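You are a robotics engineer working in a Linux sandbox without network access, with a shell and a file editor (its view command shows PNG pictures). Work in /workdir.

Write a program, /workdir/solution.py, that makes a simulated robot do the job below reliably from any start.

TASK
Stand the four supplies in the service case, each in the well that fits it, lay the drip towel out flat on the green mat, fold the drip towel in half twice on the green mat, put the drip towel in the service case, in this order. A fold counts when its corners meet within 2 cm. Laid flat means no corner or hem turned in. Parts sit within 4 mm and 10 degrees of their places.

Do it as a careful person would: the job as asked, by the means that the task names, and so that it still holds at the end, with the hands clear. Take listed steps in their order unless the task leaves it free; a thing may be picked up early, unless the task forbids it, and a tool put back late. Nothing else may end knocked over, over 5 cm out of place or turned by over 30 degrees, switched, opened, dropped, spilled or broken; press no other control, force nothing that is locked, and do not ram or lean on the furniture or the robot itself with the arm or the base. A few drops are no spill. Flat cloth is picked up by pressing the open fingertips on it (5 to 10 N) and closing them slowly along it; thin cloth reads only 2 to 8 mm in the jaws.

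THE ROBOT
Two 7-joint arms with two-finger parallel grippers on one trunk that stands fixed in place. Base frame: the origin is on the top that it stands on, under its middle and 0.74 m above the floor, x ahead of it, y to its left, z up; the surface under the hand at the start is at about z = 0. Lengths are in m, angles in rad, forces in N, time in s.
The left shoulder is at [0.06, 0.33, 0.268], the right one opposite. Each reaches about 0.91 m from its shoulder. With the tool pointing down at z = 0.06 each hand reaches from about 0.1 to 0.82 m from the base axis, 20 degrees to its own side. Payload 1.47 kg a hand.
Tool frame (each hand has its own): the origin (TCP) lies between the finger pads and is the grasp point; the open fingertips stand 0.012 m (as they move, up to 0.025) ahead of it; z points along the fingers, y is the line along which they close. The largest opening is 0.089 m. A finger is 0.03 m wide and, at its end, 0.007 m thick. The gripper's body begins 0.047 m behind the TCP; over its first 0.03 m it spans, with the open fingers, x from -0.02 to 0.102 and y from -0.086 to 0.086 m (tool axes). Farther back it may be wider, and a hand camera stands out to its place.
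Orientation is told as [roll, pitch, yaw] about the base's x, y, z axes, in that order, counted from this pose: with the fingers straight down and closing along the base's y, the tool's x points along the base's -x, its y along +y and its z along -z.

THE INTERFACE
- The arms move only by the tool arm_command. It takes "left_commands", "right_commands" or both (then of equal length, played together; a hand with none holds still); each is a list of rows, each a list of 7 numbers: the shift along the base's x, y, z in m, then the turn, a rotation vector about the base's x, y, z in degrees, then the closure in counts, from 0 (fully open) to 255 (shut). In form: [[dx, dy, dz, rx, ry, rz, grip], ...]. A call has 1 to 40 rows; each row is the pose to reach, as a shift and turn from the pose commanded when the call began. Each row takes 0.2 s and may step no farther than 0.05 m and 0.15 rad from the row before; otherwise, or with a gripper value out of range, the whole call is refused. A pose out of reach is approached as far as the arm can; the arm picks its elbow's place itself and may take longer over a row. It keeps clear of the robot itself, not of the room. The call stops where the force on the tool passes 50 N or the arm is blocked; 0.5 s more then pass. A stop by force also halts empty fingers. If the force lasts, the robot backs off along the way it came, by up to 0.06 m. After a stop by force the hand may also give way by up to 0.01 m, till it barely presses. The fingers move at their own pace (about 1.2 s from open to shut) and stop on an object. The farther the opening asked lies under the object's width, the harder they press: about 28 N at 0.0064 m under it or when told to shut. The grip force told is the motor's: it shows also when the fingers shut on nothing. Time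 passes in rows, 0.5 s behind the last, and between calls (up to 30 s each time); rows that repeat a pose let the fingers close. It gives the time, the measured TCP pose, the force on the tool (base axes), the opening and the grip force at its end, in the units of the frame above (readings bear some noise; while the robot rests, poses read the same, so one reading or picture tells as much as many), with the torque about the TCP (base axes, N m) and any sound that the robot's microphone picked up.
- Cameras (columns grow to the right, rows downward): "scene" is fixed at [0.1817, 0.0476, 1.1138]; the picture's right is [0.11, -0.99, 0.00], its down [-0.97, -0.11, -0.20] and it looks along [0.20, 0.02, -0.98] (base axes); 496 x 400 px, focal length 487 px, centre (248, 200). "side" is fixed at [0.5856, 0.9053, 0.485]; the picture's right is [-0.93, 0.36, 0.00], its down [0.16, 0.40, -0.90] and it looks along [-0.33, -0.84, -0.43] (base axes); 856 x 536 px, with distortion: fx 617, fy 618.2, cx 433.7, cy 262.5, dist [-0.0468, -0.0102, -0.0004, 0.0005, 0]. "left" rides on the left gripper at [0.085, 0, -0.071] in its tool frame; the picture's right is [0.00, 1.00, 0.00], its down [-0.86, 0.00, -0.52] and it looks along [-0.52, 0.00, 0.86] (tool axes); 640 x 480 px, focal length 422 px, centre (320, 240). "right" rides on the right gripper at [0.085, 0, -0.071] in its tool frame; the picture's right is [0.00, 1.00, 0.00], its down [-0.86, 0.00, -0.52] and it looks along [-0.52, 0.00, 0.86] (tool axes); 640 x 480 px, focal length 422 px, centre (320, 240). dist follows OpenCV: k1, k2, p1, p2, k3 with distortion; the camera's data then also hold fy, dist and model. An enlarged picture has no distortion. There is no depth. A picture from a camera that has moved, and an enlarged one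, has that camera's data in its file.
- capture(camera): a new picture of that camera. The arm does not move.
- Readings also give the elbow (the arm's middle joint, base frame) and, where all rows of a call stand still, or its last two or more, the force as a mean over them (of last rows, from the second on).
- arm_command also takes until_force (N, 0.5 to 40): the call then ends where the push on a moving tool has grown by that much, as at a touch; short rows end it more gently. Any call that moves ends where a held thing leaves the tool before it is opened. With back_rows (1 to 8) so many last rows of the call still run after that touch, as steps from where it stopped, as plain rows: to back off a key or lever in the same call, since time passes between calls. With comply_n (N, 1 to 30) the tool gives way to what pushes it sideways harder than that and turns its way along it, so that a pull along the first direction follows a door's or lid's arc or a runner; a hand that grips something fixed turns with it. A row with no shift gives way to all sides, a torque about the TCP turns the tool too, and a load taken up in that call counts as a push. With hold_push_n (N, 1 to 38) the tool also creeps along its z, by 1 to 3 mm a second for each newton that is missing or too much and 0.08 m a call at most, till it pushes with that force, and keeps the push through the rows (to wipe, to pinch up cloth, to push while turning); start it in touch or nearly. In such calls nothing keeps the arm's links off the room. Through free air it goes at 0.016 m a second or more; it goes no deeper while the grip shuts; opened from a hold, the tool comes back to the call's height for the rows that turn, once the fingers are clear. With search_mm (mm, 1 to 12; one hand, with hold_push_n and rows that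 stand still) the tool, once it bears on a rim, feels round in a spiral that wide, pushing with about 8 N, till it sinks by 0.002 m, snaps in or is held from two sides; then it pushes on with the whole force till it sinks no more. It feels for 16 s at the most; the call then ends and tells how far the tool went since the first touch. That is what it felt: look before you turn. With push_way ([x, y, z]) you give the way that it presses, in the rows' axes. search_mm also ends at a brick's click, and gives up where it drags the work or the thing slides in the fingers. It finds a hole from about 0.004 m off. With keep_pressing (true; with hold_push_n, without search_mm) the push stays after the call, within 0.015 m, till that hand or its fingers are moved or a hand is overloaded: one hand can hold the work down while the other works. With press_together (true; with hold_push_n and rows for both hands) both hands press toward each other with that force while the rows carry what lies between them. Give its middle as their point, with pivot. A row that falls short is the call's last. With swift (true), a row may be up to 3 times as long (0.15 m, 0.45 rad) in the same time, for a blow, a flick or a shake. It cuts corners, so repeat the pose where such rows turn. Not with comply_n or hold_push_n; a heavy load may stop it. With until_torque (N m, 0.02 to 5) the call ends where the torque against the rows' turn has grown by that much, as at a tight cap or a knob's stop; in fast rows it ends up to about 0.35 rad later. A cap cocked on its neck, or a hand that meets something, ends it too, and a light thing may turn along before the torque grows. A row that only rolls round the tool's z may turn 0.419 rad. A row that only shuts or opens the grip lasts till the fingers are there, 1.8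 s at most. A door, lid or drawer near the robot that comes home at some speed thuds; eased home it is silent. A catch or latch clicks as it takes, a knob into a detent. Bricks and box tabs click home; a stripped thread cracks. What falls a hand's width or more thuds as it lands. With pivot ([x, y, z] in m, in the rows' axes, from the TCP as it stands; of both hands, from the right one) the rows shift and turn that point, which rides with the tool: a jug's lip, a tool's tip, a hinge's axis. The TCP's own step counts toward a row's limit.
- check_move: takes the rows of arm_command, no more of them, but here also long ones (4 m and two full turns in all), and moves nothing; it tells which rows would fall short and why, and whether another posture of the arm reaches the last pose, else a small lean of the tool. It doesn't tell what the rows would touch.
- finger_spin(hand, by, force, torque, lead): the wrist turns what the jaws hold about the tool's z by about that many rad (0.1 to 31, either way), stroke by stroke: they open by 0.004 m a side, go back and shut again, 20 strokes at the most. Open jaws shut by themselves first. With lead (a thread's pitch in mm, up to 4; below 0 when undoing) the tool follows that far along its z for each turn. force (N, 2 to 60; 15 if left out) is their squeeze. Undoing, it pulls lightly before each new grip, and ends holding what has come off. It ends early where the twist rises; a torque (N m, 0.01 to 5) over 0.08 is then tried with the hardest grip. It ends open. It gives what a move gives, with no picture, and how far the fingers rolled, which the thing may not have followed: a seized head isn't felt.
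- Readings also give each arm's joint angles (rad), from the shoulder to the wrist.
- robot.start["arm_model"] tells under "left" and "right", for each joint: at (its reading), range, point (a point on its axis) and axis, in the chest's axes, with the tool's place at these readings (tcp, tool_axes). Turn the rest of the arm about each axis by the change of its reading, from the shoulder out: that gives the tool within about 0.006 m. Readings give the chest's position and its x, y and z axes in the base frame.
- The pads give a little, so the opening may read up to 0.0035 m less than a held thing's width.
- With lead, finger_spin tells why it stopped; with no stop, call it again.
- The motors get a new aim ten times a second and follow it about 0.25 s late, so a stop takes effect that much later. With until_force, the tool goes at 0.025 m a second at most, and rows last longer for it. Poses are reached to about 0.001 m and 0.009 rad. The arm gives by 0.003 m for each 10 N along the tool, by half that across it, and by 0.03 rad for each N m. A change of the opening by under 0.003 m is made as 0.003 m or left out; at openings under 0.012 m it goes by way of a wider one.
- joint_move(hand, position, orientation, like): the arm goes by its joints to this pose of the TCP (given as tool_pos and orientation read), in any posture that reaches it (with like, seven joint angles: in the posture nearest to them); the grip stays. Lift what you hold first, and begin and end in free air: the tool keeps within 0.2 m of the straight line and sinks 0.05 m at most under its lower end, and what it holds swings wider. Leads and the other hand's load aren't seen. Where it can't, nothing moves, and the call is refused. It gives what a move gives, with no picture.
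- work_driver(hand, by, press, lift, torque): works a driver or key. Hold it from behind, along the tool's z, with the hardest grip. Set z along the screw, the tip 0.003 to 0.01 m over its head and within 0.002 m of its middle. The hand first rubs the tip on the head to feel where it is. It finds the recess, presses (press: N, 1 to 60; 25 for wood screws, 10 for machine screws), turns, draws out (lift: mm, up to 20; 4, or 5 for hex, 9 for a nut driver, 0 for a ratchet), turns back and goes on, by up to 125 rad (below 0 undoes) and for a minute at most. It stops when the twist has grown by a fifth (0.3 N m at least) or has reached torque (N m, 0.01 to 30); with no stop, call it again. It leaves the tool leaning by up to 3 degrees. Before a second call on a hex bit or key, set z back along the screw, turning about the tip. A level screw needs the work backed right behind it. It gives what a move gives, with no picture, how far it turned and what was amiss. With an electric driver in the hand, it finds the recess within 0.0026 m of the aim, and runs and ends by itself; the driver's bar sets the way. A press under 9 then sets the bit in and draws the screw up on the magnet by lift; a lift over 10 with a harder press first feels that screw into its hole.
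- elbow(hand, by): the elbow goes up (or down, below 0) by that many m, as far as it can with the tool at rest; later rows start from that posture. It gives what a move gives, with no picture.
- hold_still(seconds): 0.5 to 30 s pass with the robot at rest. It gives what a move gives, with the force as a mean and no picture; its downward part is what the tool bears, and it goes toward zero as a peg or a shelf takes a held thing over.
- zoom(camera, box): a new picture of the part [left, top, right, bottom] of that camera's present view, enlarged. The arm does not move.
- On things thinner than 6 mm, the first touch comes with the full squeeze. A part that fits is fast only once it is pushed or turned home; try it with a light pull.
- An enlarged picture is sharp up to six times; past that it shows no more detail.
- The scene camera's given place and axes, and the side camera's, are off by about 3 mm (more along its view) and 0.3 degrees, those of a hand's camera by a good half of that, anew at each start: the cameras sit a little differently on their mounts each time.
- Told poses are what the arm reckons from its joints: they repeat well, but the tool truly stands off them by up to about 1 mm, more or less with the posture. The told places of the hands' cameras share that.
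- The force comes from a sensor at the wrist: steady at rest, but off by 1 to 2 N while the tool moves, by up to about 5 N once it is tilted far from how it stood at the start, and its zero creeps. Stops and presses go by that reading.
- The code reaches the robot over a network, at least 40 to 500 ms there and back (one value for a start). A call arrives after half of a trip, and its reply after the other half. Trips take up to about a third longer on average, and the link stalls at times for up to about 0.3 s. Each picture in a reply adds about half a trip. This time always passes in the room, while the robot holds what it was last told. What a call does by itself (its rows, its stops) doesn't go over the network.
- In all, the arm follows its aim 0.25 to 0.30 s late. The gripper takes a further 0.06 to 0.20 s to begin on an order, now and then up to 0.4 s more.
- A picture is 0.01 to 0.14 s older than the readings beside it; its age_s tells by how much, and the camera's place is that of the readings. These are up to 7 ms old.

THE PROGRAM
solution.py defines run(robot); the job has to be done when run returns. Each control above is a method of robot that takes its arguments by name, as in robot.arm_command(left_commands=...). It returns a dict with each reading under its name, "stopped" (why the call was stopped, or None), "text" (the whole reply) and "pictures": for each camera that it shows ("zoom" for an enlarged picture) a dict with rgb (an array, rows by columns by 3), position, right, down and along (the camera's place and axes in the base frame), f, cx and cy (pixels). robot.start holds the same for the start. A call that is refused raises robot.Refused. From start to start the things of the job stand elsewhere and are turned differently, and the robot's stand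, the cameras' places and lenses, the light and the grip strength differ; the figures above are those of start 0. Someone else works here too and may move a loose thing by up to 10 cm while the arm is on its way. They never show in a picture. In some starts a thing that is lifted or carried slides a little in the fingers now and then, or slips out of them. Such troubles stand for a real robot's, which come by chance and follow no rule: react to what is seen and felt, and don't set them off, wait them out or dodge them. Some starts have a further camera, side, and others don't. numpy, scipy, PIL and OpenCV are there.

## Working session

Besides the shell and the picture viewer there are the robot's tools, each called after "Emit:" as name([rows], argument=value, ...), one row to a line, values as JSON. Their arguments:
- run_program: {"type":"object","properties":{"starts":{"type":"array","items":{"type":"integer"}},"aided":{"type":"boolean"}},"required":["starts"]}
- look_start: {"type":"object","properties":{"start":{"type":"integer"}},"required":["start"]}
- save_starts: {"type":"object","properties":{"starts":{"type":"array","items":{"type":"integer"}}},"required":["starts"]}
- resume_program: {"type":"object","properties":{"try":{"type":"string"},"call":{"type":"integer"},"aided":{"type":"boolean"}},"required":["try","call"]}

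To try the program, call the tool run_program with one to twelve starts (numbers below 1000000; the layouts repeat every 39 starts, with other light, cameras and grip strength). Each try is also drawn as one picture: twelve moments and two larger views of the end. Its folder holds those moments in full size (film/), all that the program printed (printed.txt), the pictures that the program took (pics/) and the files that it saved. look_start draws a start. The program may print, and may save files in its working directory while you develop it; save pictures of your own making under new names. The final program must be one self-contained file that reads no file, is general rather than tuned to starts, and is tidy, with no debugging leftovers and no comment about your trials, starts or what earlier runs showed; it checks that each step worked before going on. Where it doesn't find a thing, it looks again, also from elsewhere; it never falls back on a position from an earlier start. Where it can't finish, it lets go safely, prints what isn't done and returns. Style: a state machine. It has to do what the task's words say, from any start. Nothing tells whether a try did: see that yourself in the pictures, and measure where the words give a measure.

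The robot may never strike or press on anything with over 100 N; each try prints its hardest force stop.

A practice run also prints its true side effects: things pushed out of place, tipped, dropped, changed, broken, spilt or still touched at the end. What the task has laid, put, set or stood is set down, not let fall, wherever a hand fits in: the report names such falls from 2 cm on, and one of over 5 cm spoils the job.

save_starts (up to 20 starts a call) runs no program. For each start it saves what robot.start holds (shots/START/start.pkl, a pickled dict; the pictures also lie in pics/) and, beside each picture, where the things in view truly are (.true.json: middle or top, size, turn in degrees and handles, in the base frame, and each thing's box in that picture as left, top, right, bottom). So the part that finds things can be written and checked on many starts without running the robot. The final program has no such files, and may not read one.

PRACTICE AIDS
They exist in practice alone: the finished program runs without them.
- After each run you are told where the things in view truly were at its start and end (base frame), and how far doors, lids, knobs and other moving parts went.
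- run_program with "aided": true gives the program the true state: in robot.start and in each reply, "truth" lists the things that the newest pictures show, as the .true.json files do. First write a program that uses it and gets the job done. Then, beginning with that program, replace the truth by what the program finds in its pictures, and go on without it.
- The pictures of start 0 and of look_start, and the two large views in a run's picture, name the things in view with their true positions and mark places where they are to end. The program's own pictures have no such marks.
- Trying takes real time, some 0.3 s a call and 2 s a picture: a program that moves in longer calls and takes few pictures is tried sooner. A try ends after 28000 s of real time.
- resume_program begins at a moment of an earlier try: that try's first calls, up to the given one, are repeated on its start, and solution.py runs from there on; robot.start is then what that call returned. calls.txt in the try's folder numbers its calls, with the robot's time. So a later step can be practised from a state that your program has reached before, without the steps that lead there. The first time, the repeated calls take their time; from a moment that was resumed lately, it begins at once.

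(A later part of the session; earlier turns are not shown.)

Emit:
run_program(starts=[136595,550178,90070,791195,789024,331041,849913,698088,233218,784973,726606,80139], aided=true)

```text
start 136595: the program ran to its end; ended at 1026 s after 437 calls; force stops 0; side effects: none; picture: runs/046_start136595/film.png
truly, at the start (base frame, m): service case middle [0.305, 0.227, 0.015], turned 133.0 degrees; inhibitor bottle middle [0.534, 0.261, 0.04], turned 88.0 degrees; dye dropper middle [0.536, 0.313, 0.036], turned 88.0 degrees; test strip tub middle [0.53, 0.149, 0.032], turned 88.0 degrees; power bridge middle [0.532, 0.205, 0.024], turned 138.0 degrees; drip towel middle [0.435, -0.405, 0.02], its own corners [[0.496, -0.429, 0.001], [0.452, -0.32, 0.001], [0.409, -0.314, 0.001], [0.347, -0.517, 0.002]], 25% lying open; green mat top [0.37, -0.085, 0.0], turned -90.0 degrees; service case top [0.287, 0.21, 0.004], turned 133.0 degrees; brown supply tray middle [0.533, 0.233, 0.005], turned 88.0 degrees; fan nut middle [0.362, 0.42, 0.012], turned -90.0 degrees; fan nut middle [0.404, 0.42, 0.012], turned -90.0 degrees; fan nut middle [0.446, 0.42, 0.012], turned -90.0 degrees; fan hub middle [0.298, 0.42, 0.014], turned 90.0 degrees; fan nut middle [0.488, 0.42, 0.012], turned -90.0 degrees
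truly, at the end (base frame, m): service case middle [0.305, 0.227, 0.015], turned 133.0 degrees; inhibitor bottle middle [0.429, 0.242, 0.04], turned 101.0 degrees; dye dropper middle [0.4, 0.273, 0.036], turned 71.0 degrees; test strip tub middle [0.372, 0.303, 0.032], turned 43.0 degrees; power bridge middle [0.336, 0.342, 0.024], turned 133.0 degrees; drip towel middle [0.375, -0.13, 0.002], its own corners [[0.226, 0.035, 0.001], [0.538, 0.016, 0.001], [0.524, -0.296, 0.002], [0.21, -0.267, 0.001]], 99% lying open; green mat top [0.37, -0.085, 0.0], turned -90.0 degrees; service case top [0.287, 0.21, 0.004], turned 133.0 degrees; brown supply tray middle [0.533, 0.233, 0.005], turned 88.0 degrees
Setback in FLATTEN: the right arm cannot go there.
Not done: lay the towel flat; fold it once; fold it again; put it in the case.

start 550178: the program ran to its end; ended at 940 s after 435 calls; force stops 0; side effects: none; picture: runs/046_start550178/film.png
truly, at the start (base frame, m): service case middle [0.355, 0.39, 0.015], turned 90.0 degrees; inhibitor bottle middle [0.565, 0.437, 0.04], turned 92.0 degrees; dye dropper middle [0.563, 0.489, 0.036], turned 92.0 degrees; test strip tub middle [0.569, 0.324, 0.032], turned 92.0 degrees; power bridge middle [0.567, 0.381, 0.024], turned 142.0 degrees; drip towel middle [0.423, -0.249, 0.018], its own corners [[0.495, -0.252, 0.001], [0.419, -0.181, 0.001], [0.374, -0.168, 0.001], [0.338, -0.386, 0.001]], 30% lying open; green mat top [0.37, 0.065, 0.0], turned -90.0 degrees; service case top [0.331, 0.39, 0.004], turned 90.0 degrees; brown supply tray middle [0.566, 0.409, 0.005], turned 92.0 degrees; fan nut middle [0.404, 0.57, 0.012], turned -90.0 degrees; fan nut middle [0.446, 0.57, 0.012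], turned -90.0 degrees; fan nut middle [0.362, 0.57, 0.012], turned -90.0 degrees; fan nut middle [0.488, 0.57, 0.012], turned -90.0 degrees; fan hub middle [0.298, 0.57, 0.014], turned 90.0 degrees
truly, at the end (base frame, m): service case middle [0.355, 0.39, 0.015], turned 90.0 degrees; inhibitor bottle middle [0.456, 0.318, 0.04], turned 92.0 degrees; dye dropper middle [0.455, 0.361, 0.036], turned 92.0 degrees; test strip tub middle [0.456, 0.401, 0.032], turned 90.0 degrees; power bridge middle [0.456, 0.453, 0.024], turned 90.0 degrees; drip towel middle [0.395, 0.0, 0.01], its own corners [[0.375, 0.04, 0.001], [0.203, -0.019, 0.023], [0.464, 0.031, 0.001], [0.608, 0.003, 0.001]], 54% lying open; green mat top [0.37, 0.065, 0.0], turned -90.0 degrees; service case top [0.331, 0.39, 0.004], turned 90.0 degrees
Not done: lay the towel flat; fold it once; fold it again; put it in the case.

start 90070: the program ran to its end; ended at 1182 s after 472 calls; force stops 0; side effects: none; picture: runs/046_start90070/film.png
truly, at the start (base frame, m): service case middle [0.306, 0.338, 0.015], turned 88.0 degrees; inhibitor bottle middle [0.529, 0.351, 0.04], turned 84.0 degrees; dye dropper middle [0.534, 0.402, 0.036], turned 84.0 degrees; test strip tub middle [0.517, 0.238, 0.032], turned 84.0 degrees; power bridge middle [0.523, 0.295, 0.024], turned 134.0 degrees; drip towel middle [0.461, -0.281, 0.018], its own corners [[0.538, -0.284, 0.001], [0.461, -0.208, 0.001], [0.392, -0.201, 0.001], [0.422, -0.377, 0.002]], 26% lying open; green mat top [0.37, 0.015, 0.0], turned -90.0 degrees; service case top [0.282, 0.339, 0.004], turned 88.0 degrees; brown supply tray middle [0.526, 0.323, 0.005], turned 84.0 degrees; fan nut middle [0.404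, 0.52, 0.012], turned -90.0 degrees; fan nut middle [0.446, 0.52, 0.012], turned -90.0 degrees; fan nut middle [0.362, 0.52, 0.012], turned -90.0 degrees; fan nut middle [0.488, 0.52, 0.012], turned -90.0 degrees; fan hub middle [0.298, 0.52, 0.014], turned 90.0 degrees; radiator fan middle [0.345, 0.635, 0.013], turned 94.0 degrees
truly, at the end (base frame, m): service case middle [0.303, 0.339, 0.015], turned 88.0 degrees; inhibitor bottle middle [0.402, 0.263, 0.04], turned 82.0 degrees; dye dropper middle [0.403, 0.306, 0.036], turned 82.0 degrees; test strip tub middle [0.404, 0.347, 0.032], turned 88.0 degrees; power bridge middle [0.406, 0.4, 0.024], turned 88.0 degrees; drip towel middle [0.459, 0.022, 0.006], its own corners [[0.549, -0.041, 0.003], [0.476, -0.024, 0.001], [0.551, -0.041, 0.001], [0.551, -0.035, 0.002]], 26% lying open; green mat top [0.37, 0.015, 0.0], turned -90.0 degrees; service case top [0.278, 0.339, 0.004], turned 88.0 degrees; brown supply tray middle [0.526, 0.323, 0.005], turned 84.0 degrees
Setback in FLATTEN: the left hand did not arrive.
Setback in FOLD_AGAIN: the towel is not in the fingers.
Not done: lay the towel flat; fold it once; fold it again; put it in the case.

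start 791195: the program ran to its end; ended at 976 s after 419 calls; force stops 2, the hardest at 50 N; side effects: none; picture: runs/046_start791195/film.png
truly, at the start (base frame, m): service case middle [0.29, 0.319, 0.015], turned 76.0 degrees; inhibitor bottle middle [0.549, 0.309, 0.04], turned 96.0 degrees; dye dropper middle [0.544, 0.361, 0.036], turned 96.0 degrees; test strip tub middle [0.561, 0.197, 0.032], turned 96.0 degrees; power bridge middle [0.555, 0.253, 0.024], turned 146.0 degrees; drip towel middle [0.427, -0.332, 0.018], its own corners [[0.493, -0.332, 0.001], [0.421, -0.263, 0.001], [0.376, -0.252, 0.001], [0.39, -0.46, 0.002]], 27% lying open; green mat top [0.37, -0.035, 0.0], turned -90.0 degrees; service case top [0.266, 0.325, 0.004], turned 76.0 degrees; brown supply tray middle [0.552, 0.281, 0.005], turned 96.0 degrees; fan nut middle [0.362, 0.47, 0.012], turned -90.0 degrees
truly, at the end (base frame, m): service case middle [0.291, 0.319, 0.015], turned 76.0 degrees; inhibitor bottle middle [0.372, 0.224, 0.04], turned 75.0 degrees; dye dropper middle [0.382, 0.266, 0.036], turned 52.0 degrees; test strip tub middle [0.392, 0.306, 0.032], turned 76.0 degrees; power bridge middle [0.405, 0.358, 0.024], turned 76.0 degrees; drip towel middle [0.29, -0.052, 0.007], its own corners [[0.375, -0.106, 0.012], [0.389, -0.083, 0.014], [0.388, -0.097, 0.005], [0.339, -0.078, 0.001]], 26% lying open; green mat top [0.37, -0.035, 0.0], turned -90.0 degrees; service case top [0.267, 0.325, 0.004], turned 76.0 degrees; brown supply tray middle [0.552, 0.281, 0.005], turned 96.0 degrees
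Not done: lay the towel flat; fold it once; fold it again; put it in the case.

start 789024: the program ran to its end; ended at 1036 s after 396 calls; force stops 0; side effects: none; picture: runs/046_start789024/film.png
truly, at the start (base frame, m): service case middle [0.355, 0.34, 0.015], turned 90.0 degrees; inhibitor bottle middle [0.542, 0.353, 0.04], turned 98.0 degrees; dye dropper middle [0.534, 0.404, 0.036], turned 98.0 degrees; test strip tub middle [0.558, 0.241, 0.032], turned 98.0 degrees; power bridge middle [0.55, 0.297, 0.024], turned 148.0 degrees; drip towel middle [0.439, -0.255, 0.022], its own corners [[0.509, -0.303, 0.001], [0.466, -0.207, 0.001], [0.421, -0.172, 0.001], [0.355, -0.358, 0.001]], 25% lying open; green mat top [0.37, 0.015, 0.0], turned -90.0 degrees; service case top [0.331, 0.34, 0.004], turned 90.0 degrees; brown supply tray middle [0.546, 0.325, 0.005], turned 98.0 degrees; fan nut middle [0.404, 0.52, 0.012], turned -90.0 degrees; fan nut middle [0.362, 0.52, 0.012], turned -90.0 degrees; fan nut middle [0.446, 0.52, 0.012], turned -90.0 degrees; fan hub middle [0.298, 0.52, 0.014], turned 90.0 degrees; fan nut middle [0.488, 0.52, 0.012], turned -90.0 degrees
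truly, at the end (base frame, m): service case middle [0.355, 0.34, 0.015], turned 89.0 degrees; inhibitor bottle middle [0.455, 0.266, 0.04], turned 97.0 degrees; dye dropper middle [0.456, 0.309, 0.036], turned 97.0 degrees; test strip tub middle [0.456, 0.349, 0.032], turned 89.0 degrees; power bridge middle [0.456, 0.402, 0.024], turned 89.0 degrees; drip towel middle [0.332, 0.336, 0.008], its own corners [[0.258, 0.267, 0.005], [0.265, 0.258, 0.005], [0.257, 0.257, 0.01], [0.256, 0.262, 0.014]], 27% lying open; green mat top [0.37, 0.015, 0.0], turned -90.0 degrees; service case top [0.331, 0.34, 0.004], turned 89.0 degrees; fan nut middle [0.362, 0.52, 0.012], turned -90.0 degrees; fan nut middle [0.404, 0.52, 0.012], turned -90.0 degrees; fan hub middle [0.298, 0.52, 0.014], turned 90.0 degrees; fan nut middle [0.446, 0.52, 0.012], turned -90.0 degrees; fan nut middle [0.488, 0.52, 0.012], turned -90.0 degrees; brown supply tray middle [0.546, 0.325, 0.005], turned 98.0 degrees; drain valve middle [0.31, -0.69, 0.024], turned -90.0 degrees; radiator fan middle [0.345, 0.635, 0.013], turned 94.0 degrees
Done: the supplies stand in their wells and the folded towel lies in the case.

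start 331041: the program ran to its end; ended at 1168 s after 472 calls; force stops 0; side effects: none; picture: runs/046_start331041/film.png
truly, at the start (base frame, m): service case middle [0.326, 0.342, 0.015], turned -89.0 degrees; inhibitor bottle middle [0.512, 0.348, 0.04], turned 88.0 degrees; dye dropper middle [0.514, 0.4, 0.036], turned 88.0 degrees; test strip tub middle [0.508, 0.235, 0.032], turned 88.0 degrees; power bridge middle [0.51, 0.292, 0.024], turned 138.0 degrees; drip towel middle [0.465, -0.325, 0.021], its own corners [[0.532, -0.344, 0.001], [0.476, -0.245, 0.001], [0.432, -0.243, 0.001], [0.369, -0.433, 0.002]], 27% lying open; green mat top [0.37, -0.035, 0.0], turned -90.0 degrees; service case top [0.351, 0.342, 0.004], turned -89.0 degrees; brown supply tray middle [0.511, 0.32, 0.005], turned 88.0 degrees; fan nut middle [0.446, 0.47, 0.012], turned -90.0 degrees; fan nut middle [0.404, 0.47, 0.012], turned -90.0 degrees; fan nut middle [0.488, 0.47, 0.012], turned -90.0 degrees; fan nut middle [0.362, 0.47, 0.012], turned -90.0 degrees; fan hub middle [0.298, 0.47, 0.014], turned 90.0 degrees; radiator fan middle [0.345, 0.585, 0.013], turned 94.0 degrees; finger guard middle [0.51, 0.595, 0.008], turned 95.0 degrees
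truly, at the end (base frame, m): service case middle [0.326, 0.343, 0.015], turned -89.0 degrees; inhibitor bottle middle [0.225, 0.413, 0.04], turned 89.0 degrees; dye dropper middle [0.225, 0.37, 0.036], turned 90.0 degrees; test strip tub middle [0.227, 0.329, 0.032], turned 2.0 degrees; power bridge middle [0.227, 0.276, 0.024], turned 92.0 degrees; drip towel middle [0.352, 0.341, 0.008], its own corners [[0.428, 0.27, 0.006], [0.422, 0.264, 0.018], [0.424, 0.263, 0.011], [0.426, 0.263, 0.007]], 27% lying open; green mat top [0.37, -0.035, 0.0], turned -90.0 degrees; service case top [0.351, 0.343, 0.004], turned -89.0 degrees; fan nut middle [0.362, 0.47, 0.012], turned -90.0 degrees; fan nut middle [0.404, 0.47, 0.012], turned -90.0 degrees; fan hub middle [0.298, 0.47, 0.014], turned 90.0 degrees; fan nut middle [0.446, 0.47, 0.012], turned -90.0 degrees; fan nut middle [0.488, 0.47, 0.012], turned -90.0 degrees; brown supply tray middle [0.511, 0.32, 0.005], turned 88.0 degrees; radiator fan middle [0.345, 0.585, 0.013], turned 94.0 degrees; finger guard middle [0.51, 0.595, 0.008], turned 95.0 degrees
Setback in STOW: the fingers did not catch all layers cleanly.
Done: the supplies stand in their wells and the folded towel lies in the case.

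start 849913: the program ran to its end; ended at 1068 s after 440 calls; force stops 0; side effects: none; picture: runs/046_start849913/film.png
truly, at the start (base frame, m): service case middle [0.286, 0.319, 0.015], turned 169.0 degrees; inhibitor bottle middle [0.535, 0.356, 0.04], turned 87.0 degrees; dye dropper middle [0.537, 0.408, 0.036], turned 87.0 degrees; test strip tub middle [0.529, 0.243, 0.032], turned 87.0 degrees; power bridge middle [0.532, 0.3, 0.024], turned 137.0 degrees; drip towel middle [0.395, -0.3, 0.019], its own corners [[0.466, -0.309, 0.001], [0.393, -0.231, 0.001], [0.311, -0.224, 0.001], [0.313, -0.426, 0.001]], 28% lying open; green mat top [0.37, 0.015, 0.0], turned -90.0 degrees; service case top [0.281, 0.295, 0.004], turned 169.0 degrees; brown supply tray middle [0.533, 0.328, 0.005], turned 87.0 degrees; fan nut middle [0.404, 0.52, 0.012], turned -90.0 degrees; fan nut middle [0.446, 0.52, 0.012], turned -90.0 degrees; fan nut middle [0.362, 0.52, 0.012], turned -90.0 degrees; fan nut middle [0.488, 0.52, 0.012], turned -90.0 degrees; fan hub middle [0.298, 0.52, 0.014], turned 90.0 degrees
truly, at the end (base frame, m): service case middle [0.286, 0.319, 0.015], turned 169.0 degrees; inhibitor bottle middle [0.376, 0.405, 0.04], turned 76.0 degrees; dye dropper middle [0.334, 0.413, 0.036], turned 76.0 degrees; test strip tub middle [0.293, 0.42, 0.032], turned 169.0 degrees; power bridge middle [0.242, 0.43, 0.024], turned 169.0 degrees; drip towel middle [0.382, -0.053, 0.01], its own corners [[0.57, -0.004, 0.001], [0.407, -0.157, 0.001], [0.179, -0.027, 0.006], [0.475, 0.047, 0.001]], 50% lying open; green mat top [0.37, 0.015, 0.0], turned -90.0 degrees; service case top [0.281, 0.295, 0.004], turned 169.0 degrees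; brown supply tray middle [0.533, 0.328, 0.005], turned 87.0 degrees
Setback in STOW: the fingers did not catch all layers cleanly.
Setback in STOW: the fingers did not catch all layers cleanly.
Not done: lay the towel flat; fold it once; fold it again; put it in the case.

start 698088: the program ran to its end; ended at 959 s after 404 calls; force stops 0; side effects: none; picture: runs/046_start698088/film.png
truly, at the start (base frame, m): service case middle [0.302, 0.322, 0.015], turned -155.0 degrees; inhibitor bottle middle [0.574, 0.401, 0.04], turned 89.0 degrees; dye dropper middle [0.575, 0.453, 0.036], turned 89.0 degrees; test strip tub middle [0.572, 0.288, 0.032], turned 89.0 degrees; power bridge middle [0.573, 0.345, 0.024], turned 139.0 degrees; drip towel middle [0.402, -0.304, 0.019], its own corners [[0.472, -0.329, 0.001], [0.425, -0.236, 0.001], [0.375, -0.215, 0.002], [0.297, -0.418, 0.002]], 30% lying open; green mat top [0.37, 0.015, 0.0], turned -90.0 degrees; service case top [0.312, 0.3, 0.004], turned -155.0 degrees; radiator fan middle [0.345, 0.635, 0.013], turned 94.0 degrees; fan hub middle [0.298, 0.52, 0.014], turned 90.0 degrees; fan nut middle [0.362, 0.52, 0.012], turned -90.0 degrees; fan nut middle [0.404, 0.52, 0.012], turned -90.0 degrees; fan nut middle [0.446, 0.52, 0.012], turned -90.0 degrees; leaflet middle [0.101, 0.885, 0.133], turned 90.0 degrees; long radiator middle [0.355, 0.885, 0.037], turned 90.0 degrees; finger guard middle [0.51, 0.645, 0.008], turned 95.0 degrees
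truly, at the end (base frame, m): service case middle [0.302, 0.322, 0.015], turned -155.0 degrees; inhibitor bottle middle [0.325, 0.444, 0.04], turned 115.0 degrees; dye dropper middle [0.286, 0.426, 0.036], turned 84.0 degrees; test strip tub middle [0.248, 0.408, 0.032], turned 116.0 degrees; power bridge middle [0.201, 0.385, 0.024], turned -155.0 degrees; drip towel middle [0.299, 0.296, 0.008], its own corners [[0.246, 0.21, 0.005], [0.254, 0.201, 0.011], [0.254, 0.199, 0.009], [0.252, 0.202, 0.008]], 26% lying open; green mat top [0.37, 0.015, 0.0], turned -90.0 degrees; service case top [0.312, 0.3, 0.004], turned -155.0 degrees; fan nut middle [0.362, 0.52, 0.012], turned -90.0 degrees; fan hub middle [0.298, 0.52, 0.014], turned 90.0 degrees; fan nut middle [0.404, 0.52, 0.012], turned -90.0 degrees; fan nut middle [0.446, 0.52, 0.012], turned -90.0 degrees; fan nut middle [0.488, 0.52, 0.012], turned -90.0 degrees; drain valve middle [0.31, -0.69, 0.024], turned -90.0 degrees; brown supply tray middle [0.573, 0.373, 0.005], turned 89.0 degrees; heat sensor middle [0.31, -0.73, 0.02], turned -90.0 degrees
Setback in STOW: the fingers did not catch all layers cleanly.
Done: the supplies stand in their wells and the folded towel lies in the case.

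start 233218: the program ran to its end; ended at 1068 s after 484 calls; force stops 1, the hardest at 50 N; side effects: none; picture: runs/046_start233218/film.png
truly, at the start (base frame, m): service case middle [0.335, 0.317, 0.015], turned 143.0 degrees; inhibitor bottle middle [0.558, 0.351, 0.04], turned 92.0 degrees; dye dropper middle [0.556, 0.403, 0.036], turned 92.0 degrees; test strip tub middle [0.563, 0.238, 0.032], turned 92.0 degrees; power bridge middle [0.561, 0.295, 0.024], turned 142.0 degrees; drip towel middle [0.426, -0.253, 0.018], its own corners [[0.478, -0.301, 0.001], [0.451, -0.193, 0.001], [0.413, -0.159, 0.001], [0.304, -0.334, 0.002]], 28% lying open; green mat top [0.37, 0.015, 0.0], turned -90.0 degrees; service case top [0.32, 0.298, 0.004], turned 143.0 degrees; brown supply tray middle [0.559, 0.323, 0.005], turned 92.0 degrees; fan nut middle [0.404, 0.52, 0.012], turned -90.0 degrees; fan nut middle [0.362, 0.52, 0.012], turned -90.0 degrees; fan nut middle [0.446, 0.52, 0.012], turned -90.0 degrees; fan nut middle [0.488, 0.52, 0.012], turned -90.0 degrees; fan hub middle [0.298, 0.52, 0.014], turned 90.0 degrees
truly, at the end (base frame, m): service case middle [0.334, 0.314, 0.015], turned 143.0 degrees; inhibitor bottle middle [0.453, 0.351, 0.04], turned 85.0 degrees; dye dropper middle [0.419, 0.376, 0.036], turned 85.0 degrees; test strip tub middle [0.386, 0.401, 0.032], turned 53.0 degrees; power bridge middle [0.344, 0.433, 0.024], turned 143.0 degrees; drip towel middle [0.46, 0.007, 0.004], its own corners [[0.533, -0.074, 0.002], [0.528, -0.07, 0.016], [0.519, -0.074, 0.016], [0.509, -0.077, 0.001]], 27% lying open; green mat top [0.37, 0.015, 0.0], turned -90.0 degrees; service case top [0.319, 0.294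, 0.004], turned 143.0 degrees; brown supply tray middle [0.559, 0.323, 0.005], turned 92.0 degrees
Setback in FLATTEN: the towel is not in the fingers.
Not done: lay the towel flat; fold it once; fold it again; put it in the case.

start 784973: the program ran to its end; ended at 950 s after 415 calls; force stops 0; side effects: none; picture: runs/046_start784973/film.png
truly, at the start (base frame, m): service case middle [0.305, 0.39, 0.015], turned 90.0 degrees; inhibitor bottle middle [0.515, 0.445, 0.04], turned 94.0 degrees; dye dropper middle [0.511, 0.497, 0.036], turned 94.0 degrees; test strip tub middle [0.523, 0.332, 0.032], turned 94.0 degrees; power bridge middle [0.519, 0.389, 0.024], turned 144.0 degrees; drip towel middle [0.386, -0.212, 0.02], its own corners [[0.445, -0.252, 0.001], [0.423, -0.15, 0.001], [0.391, -0.121, 0.001], [0.248, -0.287, 0.001]], 28% lying open; green mat top [0.32, 0.065, 0.0], turned -90.0 degrees; service case top [0.281, 0.39, 0.004], turned 90.0 degrees; fan nut middle [0.438, 0.57, 0.012], turned -90.0 degrees; fan nut middle [0.396, 0.57, 0.012], turned -90.0 degrees; brown supply tray middle [0.517, 0.417, 0.005], turned 94.0 degrees; fan nut middle [0.354, 0.57, 0.012], turned -90.0 degrees; fan nut middle [0.312, 0.57, 0.012], turned -90.0 degrees; fan hub middle [0.248, 0.57, 0.014], turned 90.0 degrees; finger guard middle [0.46, 0.695, 0.008], turned 95.0 degrees; radiator fan middle [0.295, 0.685, 0.013], turned 94.0 degrees
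truly, at the end (base frame, m): service case middle [0.305, 0.39, 0.015], turned 90.0 degrees; inhibitor bottle middle [0.405, 0.317, 0.04], turned 93.0 degrees; dye dropper middle [0.406, 0.36, 0.036], turned 102.0 degrees; test strip tub middle [0.406, 0.401, 0.032], turned 90.0 degrees; power bridge middle [0.405, 0.454, 0.024], turned 90.0 degrees; drip towel middle [0.287, -0.023, 0.009], its own corners [[0.382, -0.072, 0.007], [0.379, -0.012, 0.003], [0.382, -0.066, 0.001], [0.385, -0.065, 0.008]], 26% lying open; green mat top [0.32, 0.065, 0.0], turned -90.0 degrees; service case top [0.281, 0.39, 0.004], turned 90.0 degrees
Setback in STOW: the fingers did not catch all layers cleanly.
Setback in FLATTEN: the right hand did not arrive.
Not done: lay the towel flat; fold it once; fold it again; put it in the case.

start 726606: the program ran to its end; ended at 976 s after 438 calls; force stops 0; side effects: none; picture: runs/046_start726606/film.png
truly, at the start (base frame, m): service case middle [0.319, 0.396, 0.015], turned 84.0 degrees; inhibitor bottle middle [0.534, 0.413, 0.04], turned 106.0 degrees; dye dropper middle [0.519, 0.463, 0.036], turned 106.0 degrees; test strip tub middle [0.565, 0.305, 0.032], turned 106.0 degrees; power bridge middle [0.549, 0.359, 0.024], turned 156.0 degrees; drip towel middle [0.389, -0.239, 0.019], its own corners [[0.458, -0.285, 0.001], [0.424, -0.178, 0.001], [0.374, -0.142, 0.001], [0.241, -0.301, 0.001]], 28% lying open; green mat top [0.37, 0.065, 0.0], turned -90.0 degrees; service case top [0.295, 0.399, 0.004], turned 84.0 degrees; brown supply tray middle [0.541, 0.386, 0.005], turned 106.0 degrees; fan nut middle [0.446, 0.57, 0.012], turned -90.0 degrees; fan nut middle [0.488, 0.57, 0.012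], turned -90.0 degrees; fan nut middle [0.404, 0.57, 0.012], turned -90.0 degrees; fan nut middle [0.362, 0.57, 0.012], turned -90.0 degrees; fan hub middle [0.298, 0.57, 0.014], turned 90.0 degrees
truly, at the end (base frame, m): service case middle [0.318, 0.394, 0.015], turned 85.0 degrees; inhibitor bottle middle [0.411, 0.313, 0.04], turned 101.0 degrees; dye dropper middle [0.415, 0.354, 0.036], turned 100.0 degrees; test strip tub middle [0.419, 0.396, 0.032], turned 84.0 degrees; power bridge middle [0.425, 0.449, 0.024], turned 85.0 degrees; drip towel middle [0.308, 0.058, 0.003], its own corners [[0.22, -0.138, 0.004], [0.5, -0.007, 0.001], [0.417, 0.203, 0.001], [0.274, 0.079, 0.007]], 74% lying open; green mat top [0.37, 0.065, 0.0], turned -90.0 degrees; service case top [0.294, 0.396, 0.004], turned 85.0 degrees; brown supply tray middle [0.541, 0.386, 0.005], turned 106.0 degrees
Setback in FLATTEN: the towel is not in the fingers.
Setback in FLATTEN: the left hand did not arrive.
Not done: lay the towel flat; fold it once; fold it again; put it in the case.

start 80139: the program ran to its end; ended at 1107 s after 472 calls; force stops 1, the hardest at 50 N; side effects: none; picture: runs/046_start80139/film.png
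truly, at the start (base frame, m): service case middle [0.285, 0.353, 0.015], turned 167.0 degrees; inhibitor bottle middle [0.518, 0.399, 0.04], turned 87.0 degrees; dye dropper middle [0.521, 0.451, 0.036], turned 87.0 degrees; test strip tub middle [0.512, 0.286, 0.032], turned 87.0 degrees; power bridge middle [0.515, 0.343, 0.024], turned 137.0 degrees; drip towel middle [0.405, -0.246, 0.021], its own corners [[0.475, -0.264, 0.001], [0.436, -0.166, 0.001], [0.379, -0.161, 0.003], [0.292, -0.346, 0.001]], 26% lying open; green mat top [0.37, 0.065, 0.0], turned -90.0 degrees; service case top [0.28, 0.329, 0.004], turned 167.0 degrees; brown supply tray middle [0.516, 0.371, 0.005], turned 87.0 degrees; fan nut middle [0.404, 0.57, 0.012], turned -90.0 degrees; fan nut middle [0.362, 0.57, 0.012], turned -90.0 degrees; fan nut middle [0.446, 0.57, 0.012], turned -90.0 degrees; fan nut middle [0.488, 0.57, 0.012], turned -90.0 degrees; fan hub middle [0.298, 0.57, 0.014], turned 90.0 degrees
truly, at the end (base frame, m): service case middle [0.285, 0.353, 0.015], turned 167.0 degrees; inhibitor bottle middle [0.379, 0.436, 0.04], turned 73.0 degrees; dye dropper middle [0.337, 0.444, 0.036], turned 74.0 degrees; test strip tub middle [0.296, 0.454, 0.032], turned 167.0 degrees; power bridge middle [0.244, 0.464, 0.024], turned 167.0 degrees; drip towel middle [0.273, 0.334, 0.008], its own corners [[0.326, 0.247, 0.005], [0.312, 0.238, 0.005], [0.315, 0.236, 0.006], [0.313, 0.237, 0.008]], 26% lying open; green mat top [0.37, 0.065, 0.0], turned -90.0 degrees; service case top [0.28, 0.329, 0.004], turned 167.0 degrees; fan hub middle [0.298, 0.57, 0.014], turned 90.0 degrees; fan nut middle [0.362, 0.57, 0.012], turned -90.0 degrees; brown supply tray middle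 [0.516, 0.371, 0.005], turned 87.0 degrees; fan nut middle [0.404, 0.57, 0.012], turned -90.0 degrees; fan nut middle [0.446, 0.57, 0.012], turned -90.0 degrees; fan nut middle [0.488, 0.57, 0.012], turned -90.0 degrees; orange bent tube middle [0.184, -0.674, 0.051], turned 90.0 degrees; radiator fan middle [0.345, 0.685, 0.013], turned 94.0 degrees
Setback in FLATTEN: the towel is not in the fingers.
Done: the supplies stand in their wells and the folded towel lies in the case.
```

```bash
cd /workdir && cp dev/final_045.py solution.py; python3 dev/sum2.py 046 | cut -c1-1100; python3 dev/st.py 046 | cut -c1-170
```

```text
== 80139 ('1106', '3104') Q231 draw Q267 draw S124 [4.79 Tf -73 4.0] spread 0.65 [0.14 Tf 79 2.9] spread 0.98 fold S9 fold2 w40 w44 Q17 stow w52 Q13 DONE Q13 draw Q18 draw Q131 draw S4 [0.69 Tf 66 5.2] spread !FLATTEN: stopped in row 2 (left hand): the held  <the towel is not in the fingers> S21 [1.74 Tn 64 2.6] spread S29 [0.6 Tf -1 2.1] spread S116 [0.9 Tf 2 2.1] spread 0.95 [0.27 Tf 92 6.1] spread 0.98 fold S7 fold2 w44 w44 !FOLD_AGAIN: stopped in row 19 (right hand): the for Q17 stow w52 Q17 DONE
== 90070 ('1180', '2862') !STAND: stopped in row 2 (left hand): it sank a srch Q179 draw Q247 draw Q369 draw S67 [2.94 Ff -41 3.3] spread <the left hand did not arrive> S176 [1.71 Ff -72 1.0] spread 0.67 [0.53 Tf 46 3.7] spread 0.92 [0.2 Tf -4 1.8] spread 0.99 fold S5 fold2 w36 w43 Q14 stow w43 Q10 DONE Q10 draw Q272 draw S161 [2.53 Tf 40 4.6] spread 0.62 [0.29 Tf -86 5.2] spread 0.97 [0.08 Tf 3 4.6] spread 0.99 fold S16 fold2 w0 <the towel is not in the fingers> S16 fold2 w15 w48 w32 Q77
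== 136595 ('1025', '2478') Q223 draw S169 [3.45 Ff -39 4.6] spread 0.91 [0.44 Tf 29 1.6] spread 0.96 [0.53 Tf -96 1.1] spread 0.97 fold S3 fold2 w36 w44 Q14 stow w48 Q12 DONE Q12 draw S88 [1.2 Tf 64 5.5] spread S168 [2.03 Tf -53 3.0] spread 0.97 [1.16 Tf -9 4.1] spread <the right arm cannot go there> 0.97 [1.66 Tn -11 2.9] spread 0.96 [0.52 Tf 2 2.5] spread 0.99 [1.05 Tf -95 5.0] spread 0.96 [0.38 Tf -10 1.5] spread 0.97 [0.86 Tf 80 5.3] spread 0.99
== 233218 ('1067', '2835') !STAND: stopped in row 2 (left hand): it sank a srch Q206 draw Q147 draw 0.63 [1.73 Tn 57 4.1] spread 0.98 fold S6 fold2 w40 w43 Q14 stow w49 Q12 DONE Q12 draw Q295 draw S60 [1.88 Tf 28 4.3] spread S35 [1.42 Tf 2 2.5] spread S250 [2.22 Tf -61 3.5] spread 0.98 fold S42 [0.63 Tf 8 1.9] spread !FLATTEN: stopped in row 2 (left hand): the held  <the towel is not in the fingers> S37 [2.2 Ff -11 0.8] spread !FLATTEN: stopped in row 21 (left hand): the held Q202 draw S155 [1.48 Tf 74 5.2] spread 0.97 [0.17 Tf -9 5.3] spread 0.97 fold S12 fold2 w40 !FOLD_AGAIN: stopped in row 1 (left hand): the force w121 w43 Q24
== 331041 ('1167', '3093') srch Q216 draw S157 [3.06 Tn 70 1000.0] [3.19 Tf -110 8.1] spread 0.74 [0.75 Tf -92 1.6] spread 0.99 fold S4 fold2 w32 w41 Q13 stow w72 <the fingers did not catch all layers cleanly> Q38 draw S200 [1.05 Tf 87 7.6] spread 0.96 fold S6 fold2 w43 w72 Q21 draw S51 [1.73 Tf 73 7.5] spread S277 [2.2 Ff -46 4.6] spread 0.95 [1.07 Tf -19 2.2] spread 0.79 [0.36 Tf 85 4.4] spread 0.97 fold S4 fold2 w41 w43 Q10 stow w43 Q8 DONE
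== 550178 ('939', '2505') Q221 draw Q280 draw S139 draw S161 [1.18 Tf -98 6.5] spread 0.79 [0.21 Tf 94 6.8] spread 0.99 fold S5 fold2 w40 w120 w48 Q25 draw S139 [1.69 Tn 75 4.5] spread S181 [1.08 Tf 29 2.8] spread 0.96 [0.31 Tf -95 4.4] spread 0.95 [0.14 Tf 9 4.7] spread 0.97 fold S7 fold2 w40 w44 Q20 draw Q151 draw S147
== 698088 ('958', '2570') Q223 draw S94 [2.01 Ff -8 2.2] spread 0.86 [0.02 Tf -59 4.9] spread 0.98 fold S8 fold2 w36 w48 Q15 stow w36 <the fingers did not catch all layers cleanly> Q16 stow w43 Q13 DONE Q13 draw Q209 draw S112 [2.28 Ff 4 1.9] spread 0.78 [0.05 Tf -48 2.4] spread 0.99 fold S1 fold2 w41 w48 Q14 stow w43 Q14 DONE
== 726606 ('975', '2520') !STAND: stopped in row 2 (left hand): it sank a srch !STAND: stopped in row 2 (left hand): it sank a srch Q220 draw Q355 draw !FLATTEN: stopped in row 2 (right hand): the held <the towel is not in the fingers> S155 draw S152 [4.45 Ff 26 5.5] spread 0.61 [0.99 Tf -78 7.2] spread 0.85 [0.54 Tf 94 4.4] spread 0.98 [0.6 Tf -14 1.6] spread 0.99 fold S5 fold2 w36 w43 Q13 stow w48 Q9 DONE Q9 draw <the left hand did not arrive> Q231 draw Q149 draw S119 [2.49 Tf 60 6.1] spread S136 draw S119 [2.45 Tf -96 3.7] spread 0.74
== 784973 ('950', '2507') Q222 draw Q335 [3.63 Ff 4 4.9] spread 0.85 [0.06 Tf -53 2.4] spread 0.99 fold S6 fold2 w32 w47 Q12 stow w65 <the fingers did not catch all layers cleanly> Q38 draw Q154 draw S89 [2.02 Tf 84 1000.0] [2.32 Tn -96 6.1] spread <the right hand did not arrive> Q162 draw Q150 [4.71 Ff 9 3.8] spread 0.61 [0.99 Tn 52 4.9] spread 0.75 [0.42 Tf -92 8.2] spread 0.95 fold S21 fold2 w40 w43 Q11 draw Q60
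== 789024 ('1034', '2670') srch Q197 draw S122 [1.19 Tn 75 8.7] spread 0.79 [0.49 Tf 1 4.3] spread 0.92 [0.27 Tf 8 1.7] spread 0.89 [0.1 Tf 5 1.9] spread 0.96 fold S4 fold2 w55 w55 Q7 stow w44 Q9 DONE Q9 draw Q209 draw S227 [0.94 Tn 47 4.8] spread 0.98 fold S7 fold2 w36 w44 Q16 stow w36 Q11 DONE
== 791195 ('975', '2577') !STAND: stopped in row 2 (left hand): it sank a srch Q208 draw Q96 [3.18 Ff -18 1000.0] draw S161 [3.43 Tn 69 3.3] spread 0.71 [0.66 Tf 64 2.7] spread 0.99 fold S3 fold2 w41 !FOLD_AGAIN: stopped in row 2 (right hand): the forc !FOLD_AGAIN: stopped in row 4 (right hand): the forc w48 Q8 stow w48 Q6 DONE Q6 draw Q191 [3.63 Tf -86 5.5] spread S97 [1.37 Tf -9 1.8] spread 0.82 [0.4 Tf -4 2.7] spread 0.93 [0.26 Tf 5 4.6] spread 0.99 fold S5 fold2 w36 w44 Q25 draw Q53
== 849913 ('1066', '2533') Q211 draw S183 [1.85 Ff -12 6.8] spread 0.8 [0.11 Tf -61 4.5] spread 0.9 [0.72 Tf 4 2.0] spread 0.97 [0.17 Tf 16 2.4] spread 0.99 fold S4 fold2 w36 w40 Q11 stow w0 !STOW: stopped in row 1 (left hand): the held  <the fingers did not catch all layers cleanly> Q11 stow w48 <the fingers did not catch all layers cleanly> Q26 draw Q109 draw Q233 draw S68 [0.75 Tf 72 4.5] spread S147 draw S147 [3.18 Tf -68 5.5] spread S147 draw Q305 draw S215
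046  136595 op36 w48/41/41 g28 end44 Q14->12 bot,top -11, +7 -11, +3 -> -10, +5  -3, -2 turn -56 open@R lead-0.38 0.023
046  233218 op35 w49/43/43 g23 end43 Q14->12 bot,top -11, +8  -7, +3 ->  -9, +4  -4, -1 turn -39 open@L lead-0.29 0.015
046  331041 op35 w72/35/29 g 8 SETBACK the fingers did not catch all layers cleanly
046  331041 op36 w43/41/41 g28 end43 Q10-> 8 bot,top  -7, +5  -9, +4 ->  -7, +3  -1, -3 turn -97 open@R lead0.02 0.015
046  698088 op35 w36/32/28 g28 SETBACK the fingers did not catch all layers cleanly
046  698088 op39 w43/41/41 g28 end41 Q16->13 bot,top -12, +5 -10, +5 -> -11, +5  -2, -2 turn -63 open@L lead-0.39 0.016
046  698088 op35 w43/41/41 g28 end41 Q14->14 bot,top -10, +7  -4, +3 -> -11, +4  -0, -1 turn -66 open@L lead-0.41 0.015
046  726606 op36 w48/43/43 g24 end43 Q13-> 9 bot,top  -9, +6  -4, -0 ->  -7, +4  -1, -2 turn -90 open@L lead0.00 0.014
046  784973 op35 w65/29/29 g28 SETBACK the fingers did not catch all layers cleanly
046  789024 op35 w44/40/40 g28 end40 Q 7-> 9 bot,top  -6, +2  -4, -0 ->  -7, -0  -1, -0 turn -85 open@L lead0.04 0.013
046  789024 op36 w36/36/36 g28 end36 Q16->11 bot,top -13, +7  -9, +7 ->  -9, +3  -4, +5 turn -85 open@L lead0.00 0.021
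046  791195 op35 w48/48/48 g 6 end44 Q 8-> 6 bot,top  -7, -2  -4, +3 ->  -5, +0  -2, +2 turn-104 open@R lead0.14 0.017
046   80139 op35 w52/44/44 g20 end44 Q17->13 bot,top -12, +8  -5, +1 -> -10, +2  -2, -3 turn -96 open@L lead-0.19 0.014
046   80139 op36 w52/44/44 g20 end44 Q17->17 bot,top -13,+10  -3, +3 -> -13,+10  +0, -0 turn-105 open@R lead-0.19 0.022
046  849913 op36 w0/0/0 g 0 SETBACK the fingers did not catch all layers cleanly
046  849913 op39 w48/20/20 g28 SETBACK the fingers did not catch all layers cleanly
046   90070 op35 w43/43/43 g28 end41 Q14->10 bot,top -12, +4  -1, +0 ->  -8, -0  +2, -1 turn -86 open@L lead0.11 0.017
```

```bash
cd /workdir && for s in 331041 784973 849913 698088; do echo "== $s"; awk '/^act stow/{p=1;n++} p{print} /^uv/{if(p)p=0}' runs/046_start$s/log.txt | grep -v -E "joint|hold_|^STATE|^enter|^fills|^area" | sed -E 's/ q=\[[^]]*\]//g' | head -$([ $s = 849913 ] && echo 34 || echo 16) | cut -c1-230; done
```

```text
== 331041
act stow [[0.402, 0.018]]
  #225 [556.4/1258] arm_c4  | l [0.383 0.02  0.053] [ 0.1  -0.   -1.65] F=[-0.7  0.5 -0.8] w=0.0351 g=0.0  
  #226 [558.1/1261] arm_c5 {'until_force': 8.0} | l [0.385 0.018 0.03 ] [ 0.1  -0.   -1.65] F=[-0.8  0.2 -0.6] w=0.0351 g=0.0  
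pinched ['left']
  #228 [562.6/1286] arm_c1  | l [0.403 0.017 0.035] [ 0.1  -0.   -1.66] F=[0.  0.2 0.8] w=0.0035 g=7.5  
  #229 [563.6/1293] arm_c1  | l [0.403 0.016 0.05 ] [ 0.1  -0.   -1.66] F=[-0.3  0.  -0.8] w=0.0029 g=5.4  
  #230 [564.8/1299] arm_c2  | l [0.403 0.015 0.035] [ 0.1  -0.   -1.66] F=[-1.4  0.5  3. ] w=0.0032 g=5.9  
  #231 [566.1/1306] arm_c3  | l [0.392 0.017 0.033] [ 0.1  -0.   -1.66] F=[-0.2  0.4 -1. ] w=0.022 g=0.0  
  #232 [567.9/1309] arm_c5  | l [0.392 0.017 0.13 ] [ 0.1  -0.   -1.66] F=[-0.7  0.3 -0.7] w=0.022 g=0.0  
SETBACK the fingers did not catch all layers cleanly
  #235 [576.4/1319] arm_c1  | l [0.393 0.119 0.39 ] [0.09 0.83 1.64] F=[-0.1 -0.1  0.1] w=0.0887 g=0.1 | r [ 0.393 -0.25   0.39 ] [-0.08  0.83 -1.63] F=[ 0.2 -0.2  0.2] w=0.0884 g=0.0  
  #237 x034_fold_l
  #238 x035_fold_r
towel 0.28 top 0.02 z [3, 1, 1, 10] d [9, 33, 34, 4, 38, 8] [[540, -75], [532, -72], [508, -95], [537, -78]]
uv [[85, -64], [77, -63], [56, -89], [82, -68]]
act stow [[0.398, -0.033]]
== 784973
act stow [[0.348, 0.157]]
  #226 [489.4/1111] arm_c4  | l [0.331 0.155 0.052] [ 0.09  0.   -1.46] F=[-0.1 -0.1 -0.7] w=0.0349 g=0.1  
  #227 [491.0/1115] arm_c5 {'until_force': 8.0} | l [0.33  0.154 0.031] [ 0.1   0.   -1.46] F=[-0.1  0.2 -0.7] w=0.0349 g=0.0  
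pinched ['left']
  #229 [495.7/1142] arm_c1  | l [0.348 0.156 0.037] [ 0.11 -0.   -1.46] F=[ 0.6 -0.3  2.2] w=0.0029 g=27.7  
  #230 [496.5/1146] arm_c1  | l [0.348 0.156 0.036] [ 0.11 -0.   -1.46] F=[0.1 1.  5.7] w=0.0029 g=27.8  
  #231 [497.7/1152] arm_c3  | l [0.337 0.154 0.033] [ 0.1  -0.01 -1.46] F=[-0.3 -0.1 -0.3] w=0.022 g=0.1  
  #232 [499.3/1156] arm_c5  | l [0.336 0.154 0.13 ] [ 0.1  -0.01 -1.46] F=[-0.2  0.1 -0.2] w=0.022 g=0.1  
SETBACK the fingers did not catch all layers cleanly
  #235 [507.8/1167] arm_c1  | l [0.382 0.22  0.391] [0.24 0.82 1.74] F=[-0.2 -0.2 -0.5] w=0.0886 g=0.0 | r [ 0.383 -0.231  0.391] [-0.3   0.98 -1.82] F=[0.9 0.4 1.1] w=0.0889 g=0.1  
  #237 x037_fold_l
  #238 x038_fold_r
towel 0.28 top 0.02 z [6, 1, 3, 5] d [28, 10, 2, 38, 37, 11] [[443, 276], [466, 260], [476, 260], [477, 258]]
uv [[55, 89], [74, 69], [84, 67], [84, 65]]
== 849913
act stow [[0.399, 0.021]]
  #262 [635.1/1401] arm_c4  | l [0.382 0.02  0.052] [-0.1  -0.    1.65] F=[0.  0.5 0.4] w=0.0356 g=0.2  
  #263 [636.9/1405] arm_c5 {'until_force': 8.0} | l [0.381 0.02  0.032] [-0.1   0.    1.65] F=[-0.5  0.5  0.3] w=0.0356 g=0.0  
pinched ['left']
  #265 [641.5/1428] arm_c1  | l [0.4   0.022 0.034] [-0.1   0.    1.65] F=[-0.2  0.7 -0.1] w=0.0 g=0.0 STOP stopped in row 1 (left hand): the held thing left the tool; the commanded pose is now the measured one 
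  #266 [642.5/1430] arm_c1  | l [0.399 0.021 0.038] [-0.1   0.    1.65] F=[-0.3  0.6  0.7] w=0.0 g=0.0  
  #267 [643.5/1432] arm_c1  | l [0.399 0.021 0.032] [-0.1  -0.    1.65] F=[0.1 0.3 0.4] w=0.0 g=0.0  
  #268 [644.9/1436] arm_c3  | l [0.388 0.02  0.032] [-0.1   0.    1.65] F=[0.5 0.4 0.6] w=0.022 g=0.3  
  #269 [646.8/1439] arm_c5  | l [0.388 0.02  0.13 ] [-0.1   0.    1.65] F=[ 0.1  0.3 -0.3] w=0.022 g=0.1  
SETBACK the fingers did not catch all layers cleanly
  #272 [654.4/1446] arm_c1  | l [0.393 0.17  0.39 ] [0.09 0.83 1.63] F=[-0.2  0.6  0.1] w=0.0884 g=0.0 | r [ 0.393 -0.2    0.389] [-0.09  0.83 -1.64] F=[-0.5 -0.9  0.4] w=0.0888 g=0.0  
  #274 x038_fold_l
  #275 x039_fold_r
towel 0.27 top 0.015 z [7, 1, 3, 5] d [6, 8, 2, 11, 11, 7] [[528, 112], [530, 106], [538, 108], [537, 106]]
uv [[73, 80], [75, 74], [83, 76], [82, 74]]
act stow [[0.408, 0.021]]
  #281 [670.2/1466] arm_c4  | l [0.388 0.019 0.054] [-0.1  -0.    1.66] F=[-0.1  0.5  0.3] w=0.0388 g=0.1  
  #282 [672.0/1468] arm_c5 {'until_force': 8.0} | l [0.389 0.02  0.031] [-0.1   0.    1.66] F=[-0.2  0.8  0.4] w=0.0388 g=0.1  
pinched ['left']
  #284 [677.1/1497] arm_c1  | l [0.409 0.022 0.034] [-0.1   0.    1.66] F=[-0.1  0.3  0.2] w=0.002 g=27.8  
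  #285 [678.1/1502] arm_c1  | l [0.409 0.021 0.033] [-0.1   0.    1.66] F=[0.1 0.3 1.1] w=0.002 g=27.7  
  #286 [679.5/1511] arm_c3  | l [0.398 0.021 0.032] [-0.1   0.    1.66] F=[0.  0.5 0.4] w=0.022 g=0.0  
  #287 [681.3/1516] arm_c5  | l [0.398 0.021 0.13 ] [-0.1   0.    1.66] F=[-0.2  0.7  0.2] w=0.022 g=0.0  
SETBACK the fingers did not catch all layers cleanly
  #288 [682.6/1518] arm_c1  | l [0.398 0.021 0.129] [-0.1   0.    1.66] F=[-0.3  0.6  0.2] w=0.03 g=0.0  
  #289 [684.3/1519] arm_c3  | l [0.398 0.02  0.171] [-0.1   0.    1.66] F=[-0.1  0.4  0.7] w=0.03 g=0.0  
  #292 [693.5/1529] arm_c1  | l [0.393 0.17  0.389] [0.09 0.83 1.64] F=[-0.1  0.5  0.1] w=0.0884 g=0.0 | r [ 0.394 -0.199  0.389] [-0.09  0.83 -1.64] F=[-0.4 -0.7  0.6] w=0.0888 g=0.1  
  #294 x041_fold_l
  #295 x042_fold_r
towel 0.27 top 0.028 z [7, 1, 3, 5] d [19, 8, 2, 26, 26, 7] [[526, 118], [544, 111], [552, 113], [551, 111]]
uv [[58, 82], [76, 73], [84, 75], [83, 73]]
== 698088
act stow [[0.398, 0.01]]
  #229 [545.2/1175] arm_c4  | l [0.381 0.012 0.053] [-0.1   0.    1.47] F=[ 0.1 -0.3  0.4] w=0.0349 g=0.1  
  #230 [547.0/1178] arm_c5 {'until_force': 8.0} | l [0.381 0.012 0.031] [-0.1   0.    1.47] F=[ 0.4 -0.1  0.4] w=0.0349 g=0.0  
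pinched ['left']
  #232 [551.6/1204] arm_c1  | l [0.399 0.009 0.037] [-0.09  0.    1.47] F=[ 0.1 -0.3  0.7] w=0.0032 g=27.5  
  #233 [552.5/1212] arm_c1  | l [0.401 0.008 0.053] [-0.1   0.    1.47] F=[ 0.2 -0.5 -0.2] w=0.0028 g=27.6  
  #234 [553.7/1220] arm_c2  | l [0.4   0.007 0.036] [-0.1   0.01  1.46] F=[-0.2 -0.2  0.9] w=0.0028 g=27.8  
  #235 [555.1/1226] arm_c3  | l [0.39  0.008 0.035] [-0.1   0.01  1.46] F=[-0.1  0.   0.2] w=0.022 g=0.1  
  #236 [556.9/1228] arm_c5  | l [0.389 0.007 0.13 ] [-0.1   0.01  1.46] F=[-0.1  0.2  0.3] w=0.022 g=0.0  
SETBACK the fingers did not catch all layers cleanly
  #239 [563.3/1235] arm_c1  | l [0.394 0.168 0.39 ] [0.09 0.83 1.63] F=[ 0.   0.1 -0.1] w=0.0883 g=0.1 | r [ 0.394 -0.281  0.39 ] [-0.12  1.   -1.67] F=[ 1.8  1.1 -0.3] w=0.0888 g=0.1  
  #241 x037_fold_l
  #242 x038_fold_r
towel 0.26 top 0.016 z [1, 6, 2, 1] d [2, 14, 5, 11, 16, 9] [[529, -80], [531, -80], [544, -76], [539, -76]]
uv [[70, -83], [72, -82], [85, -77], [80, -78]]
act stow [[0.412, 0.009]]
```

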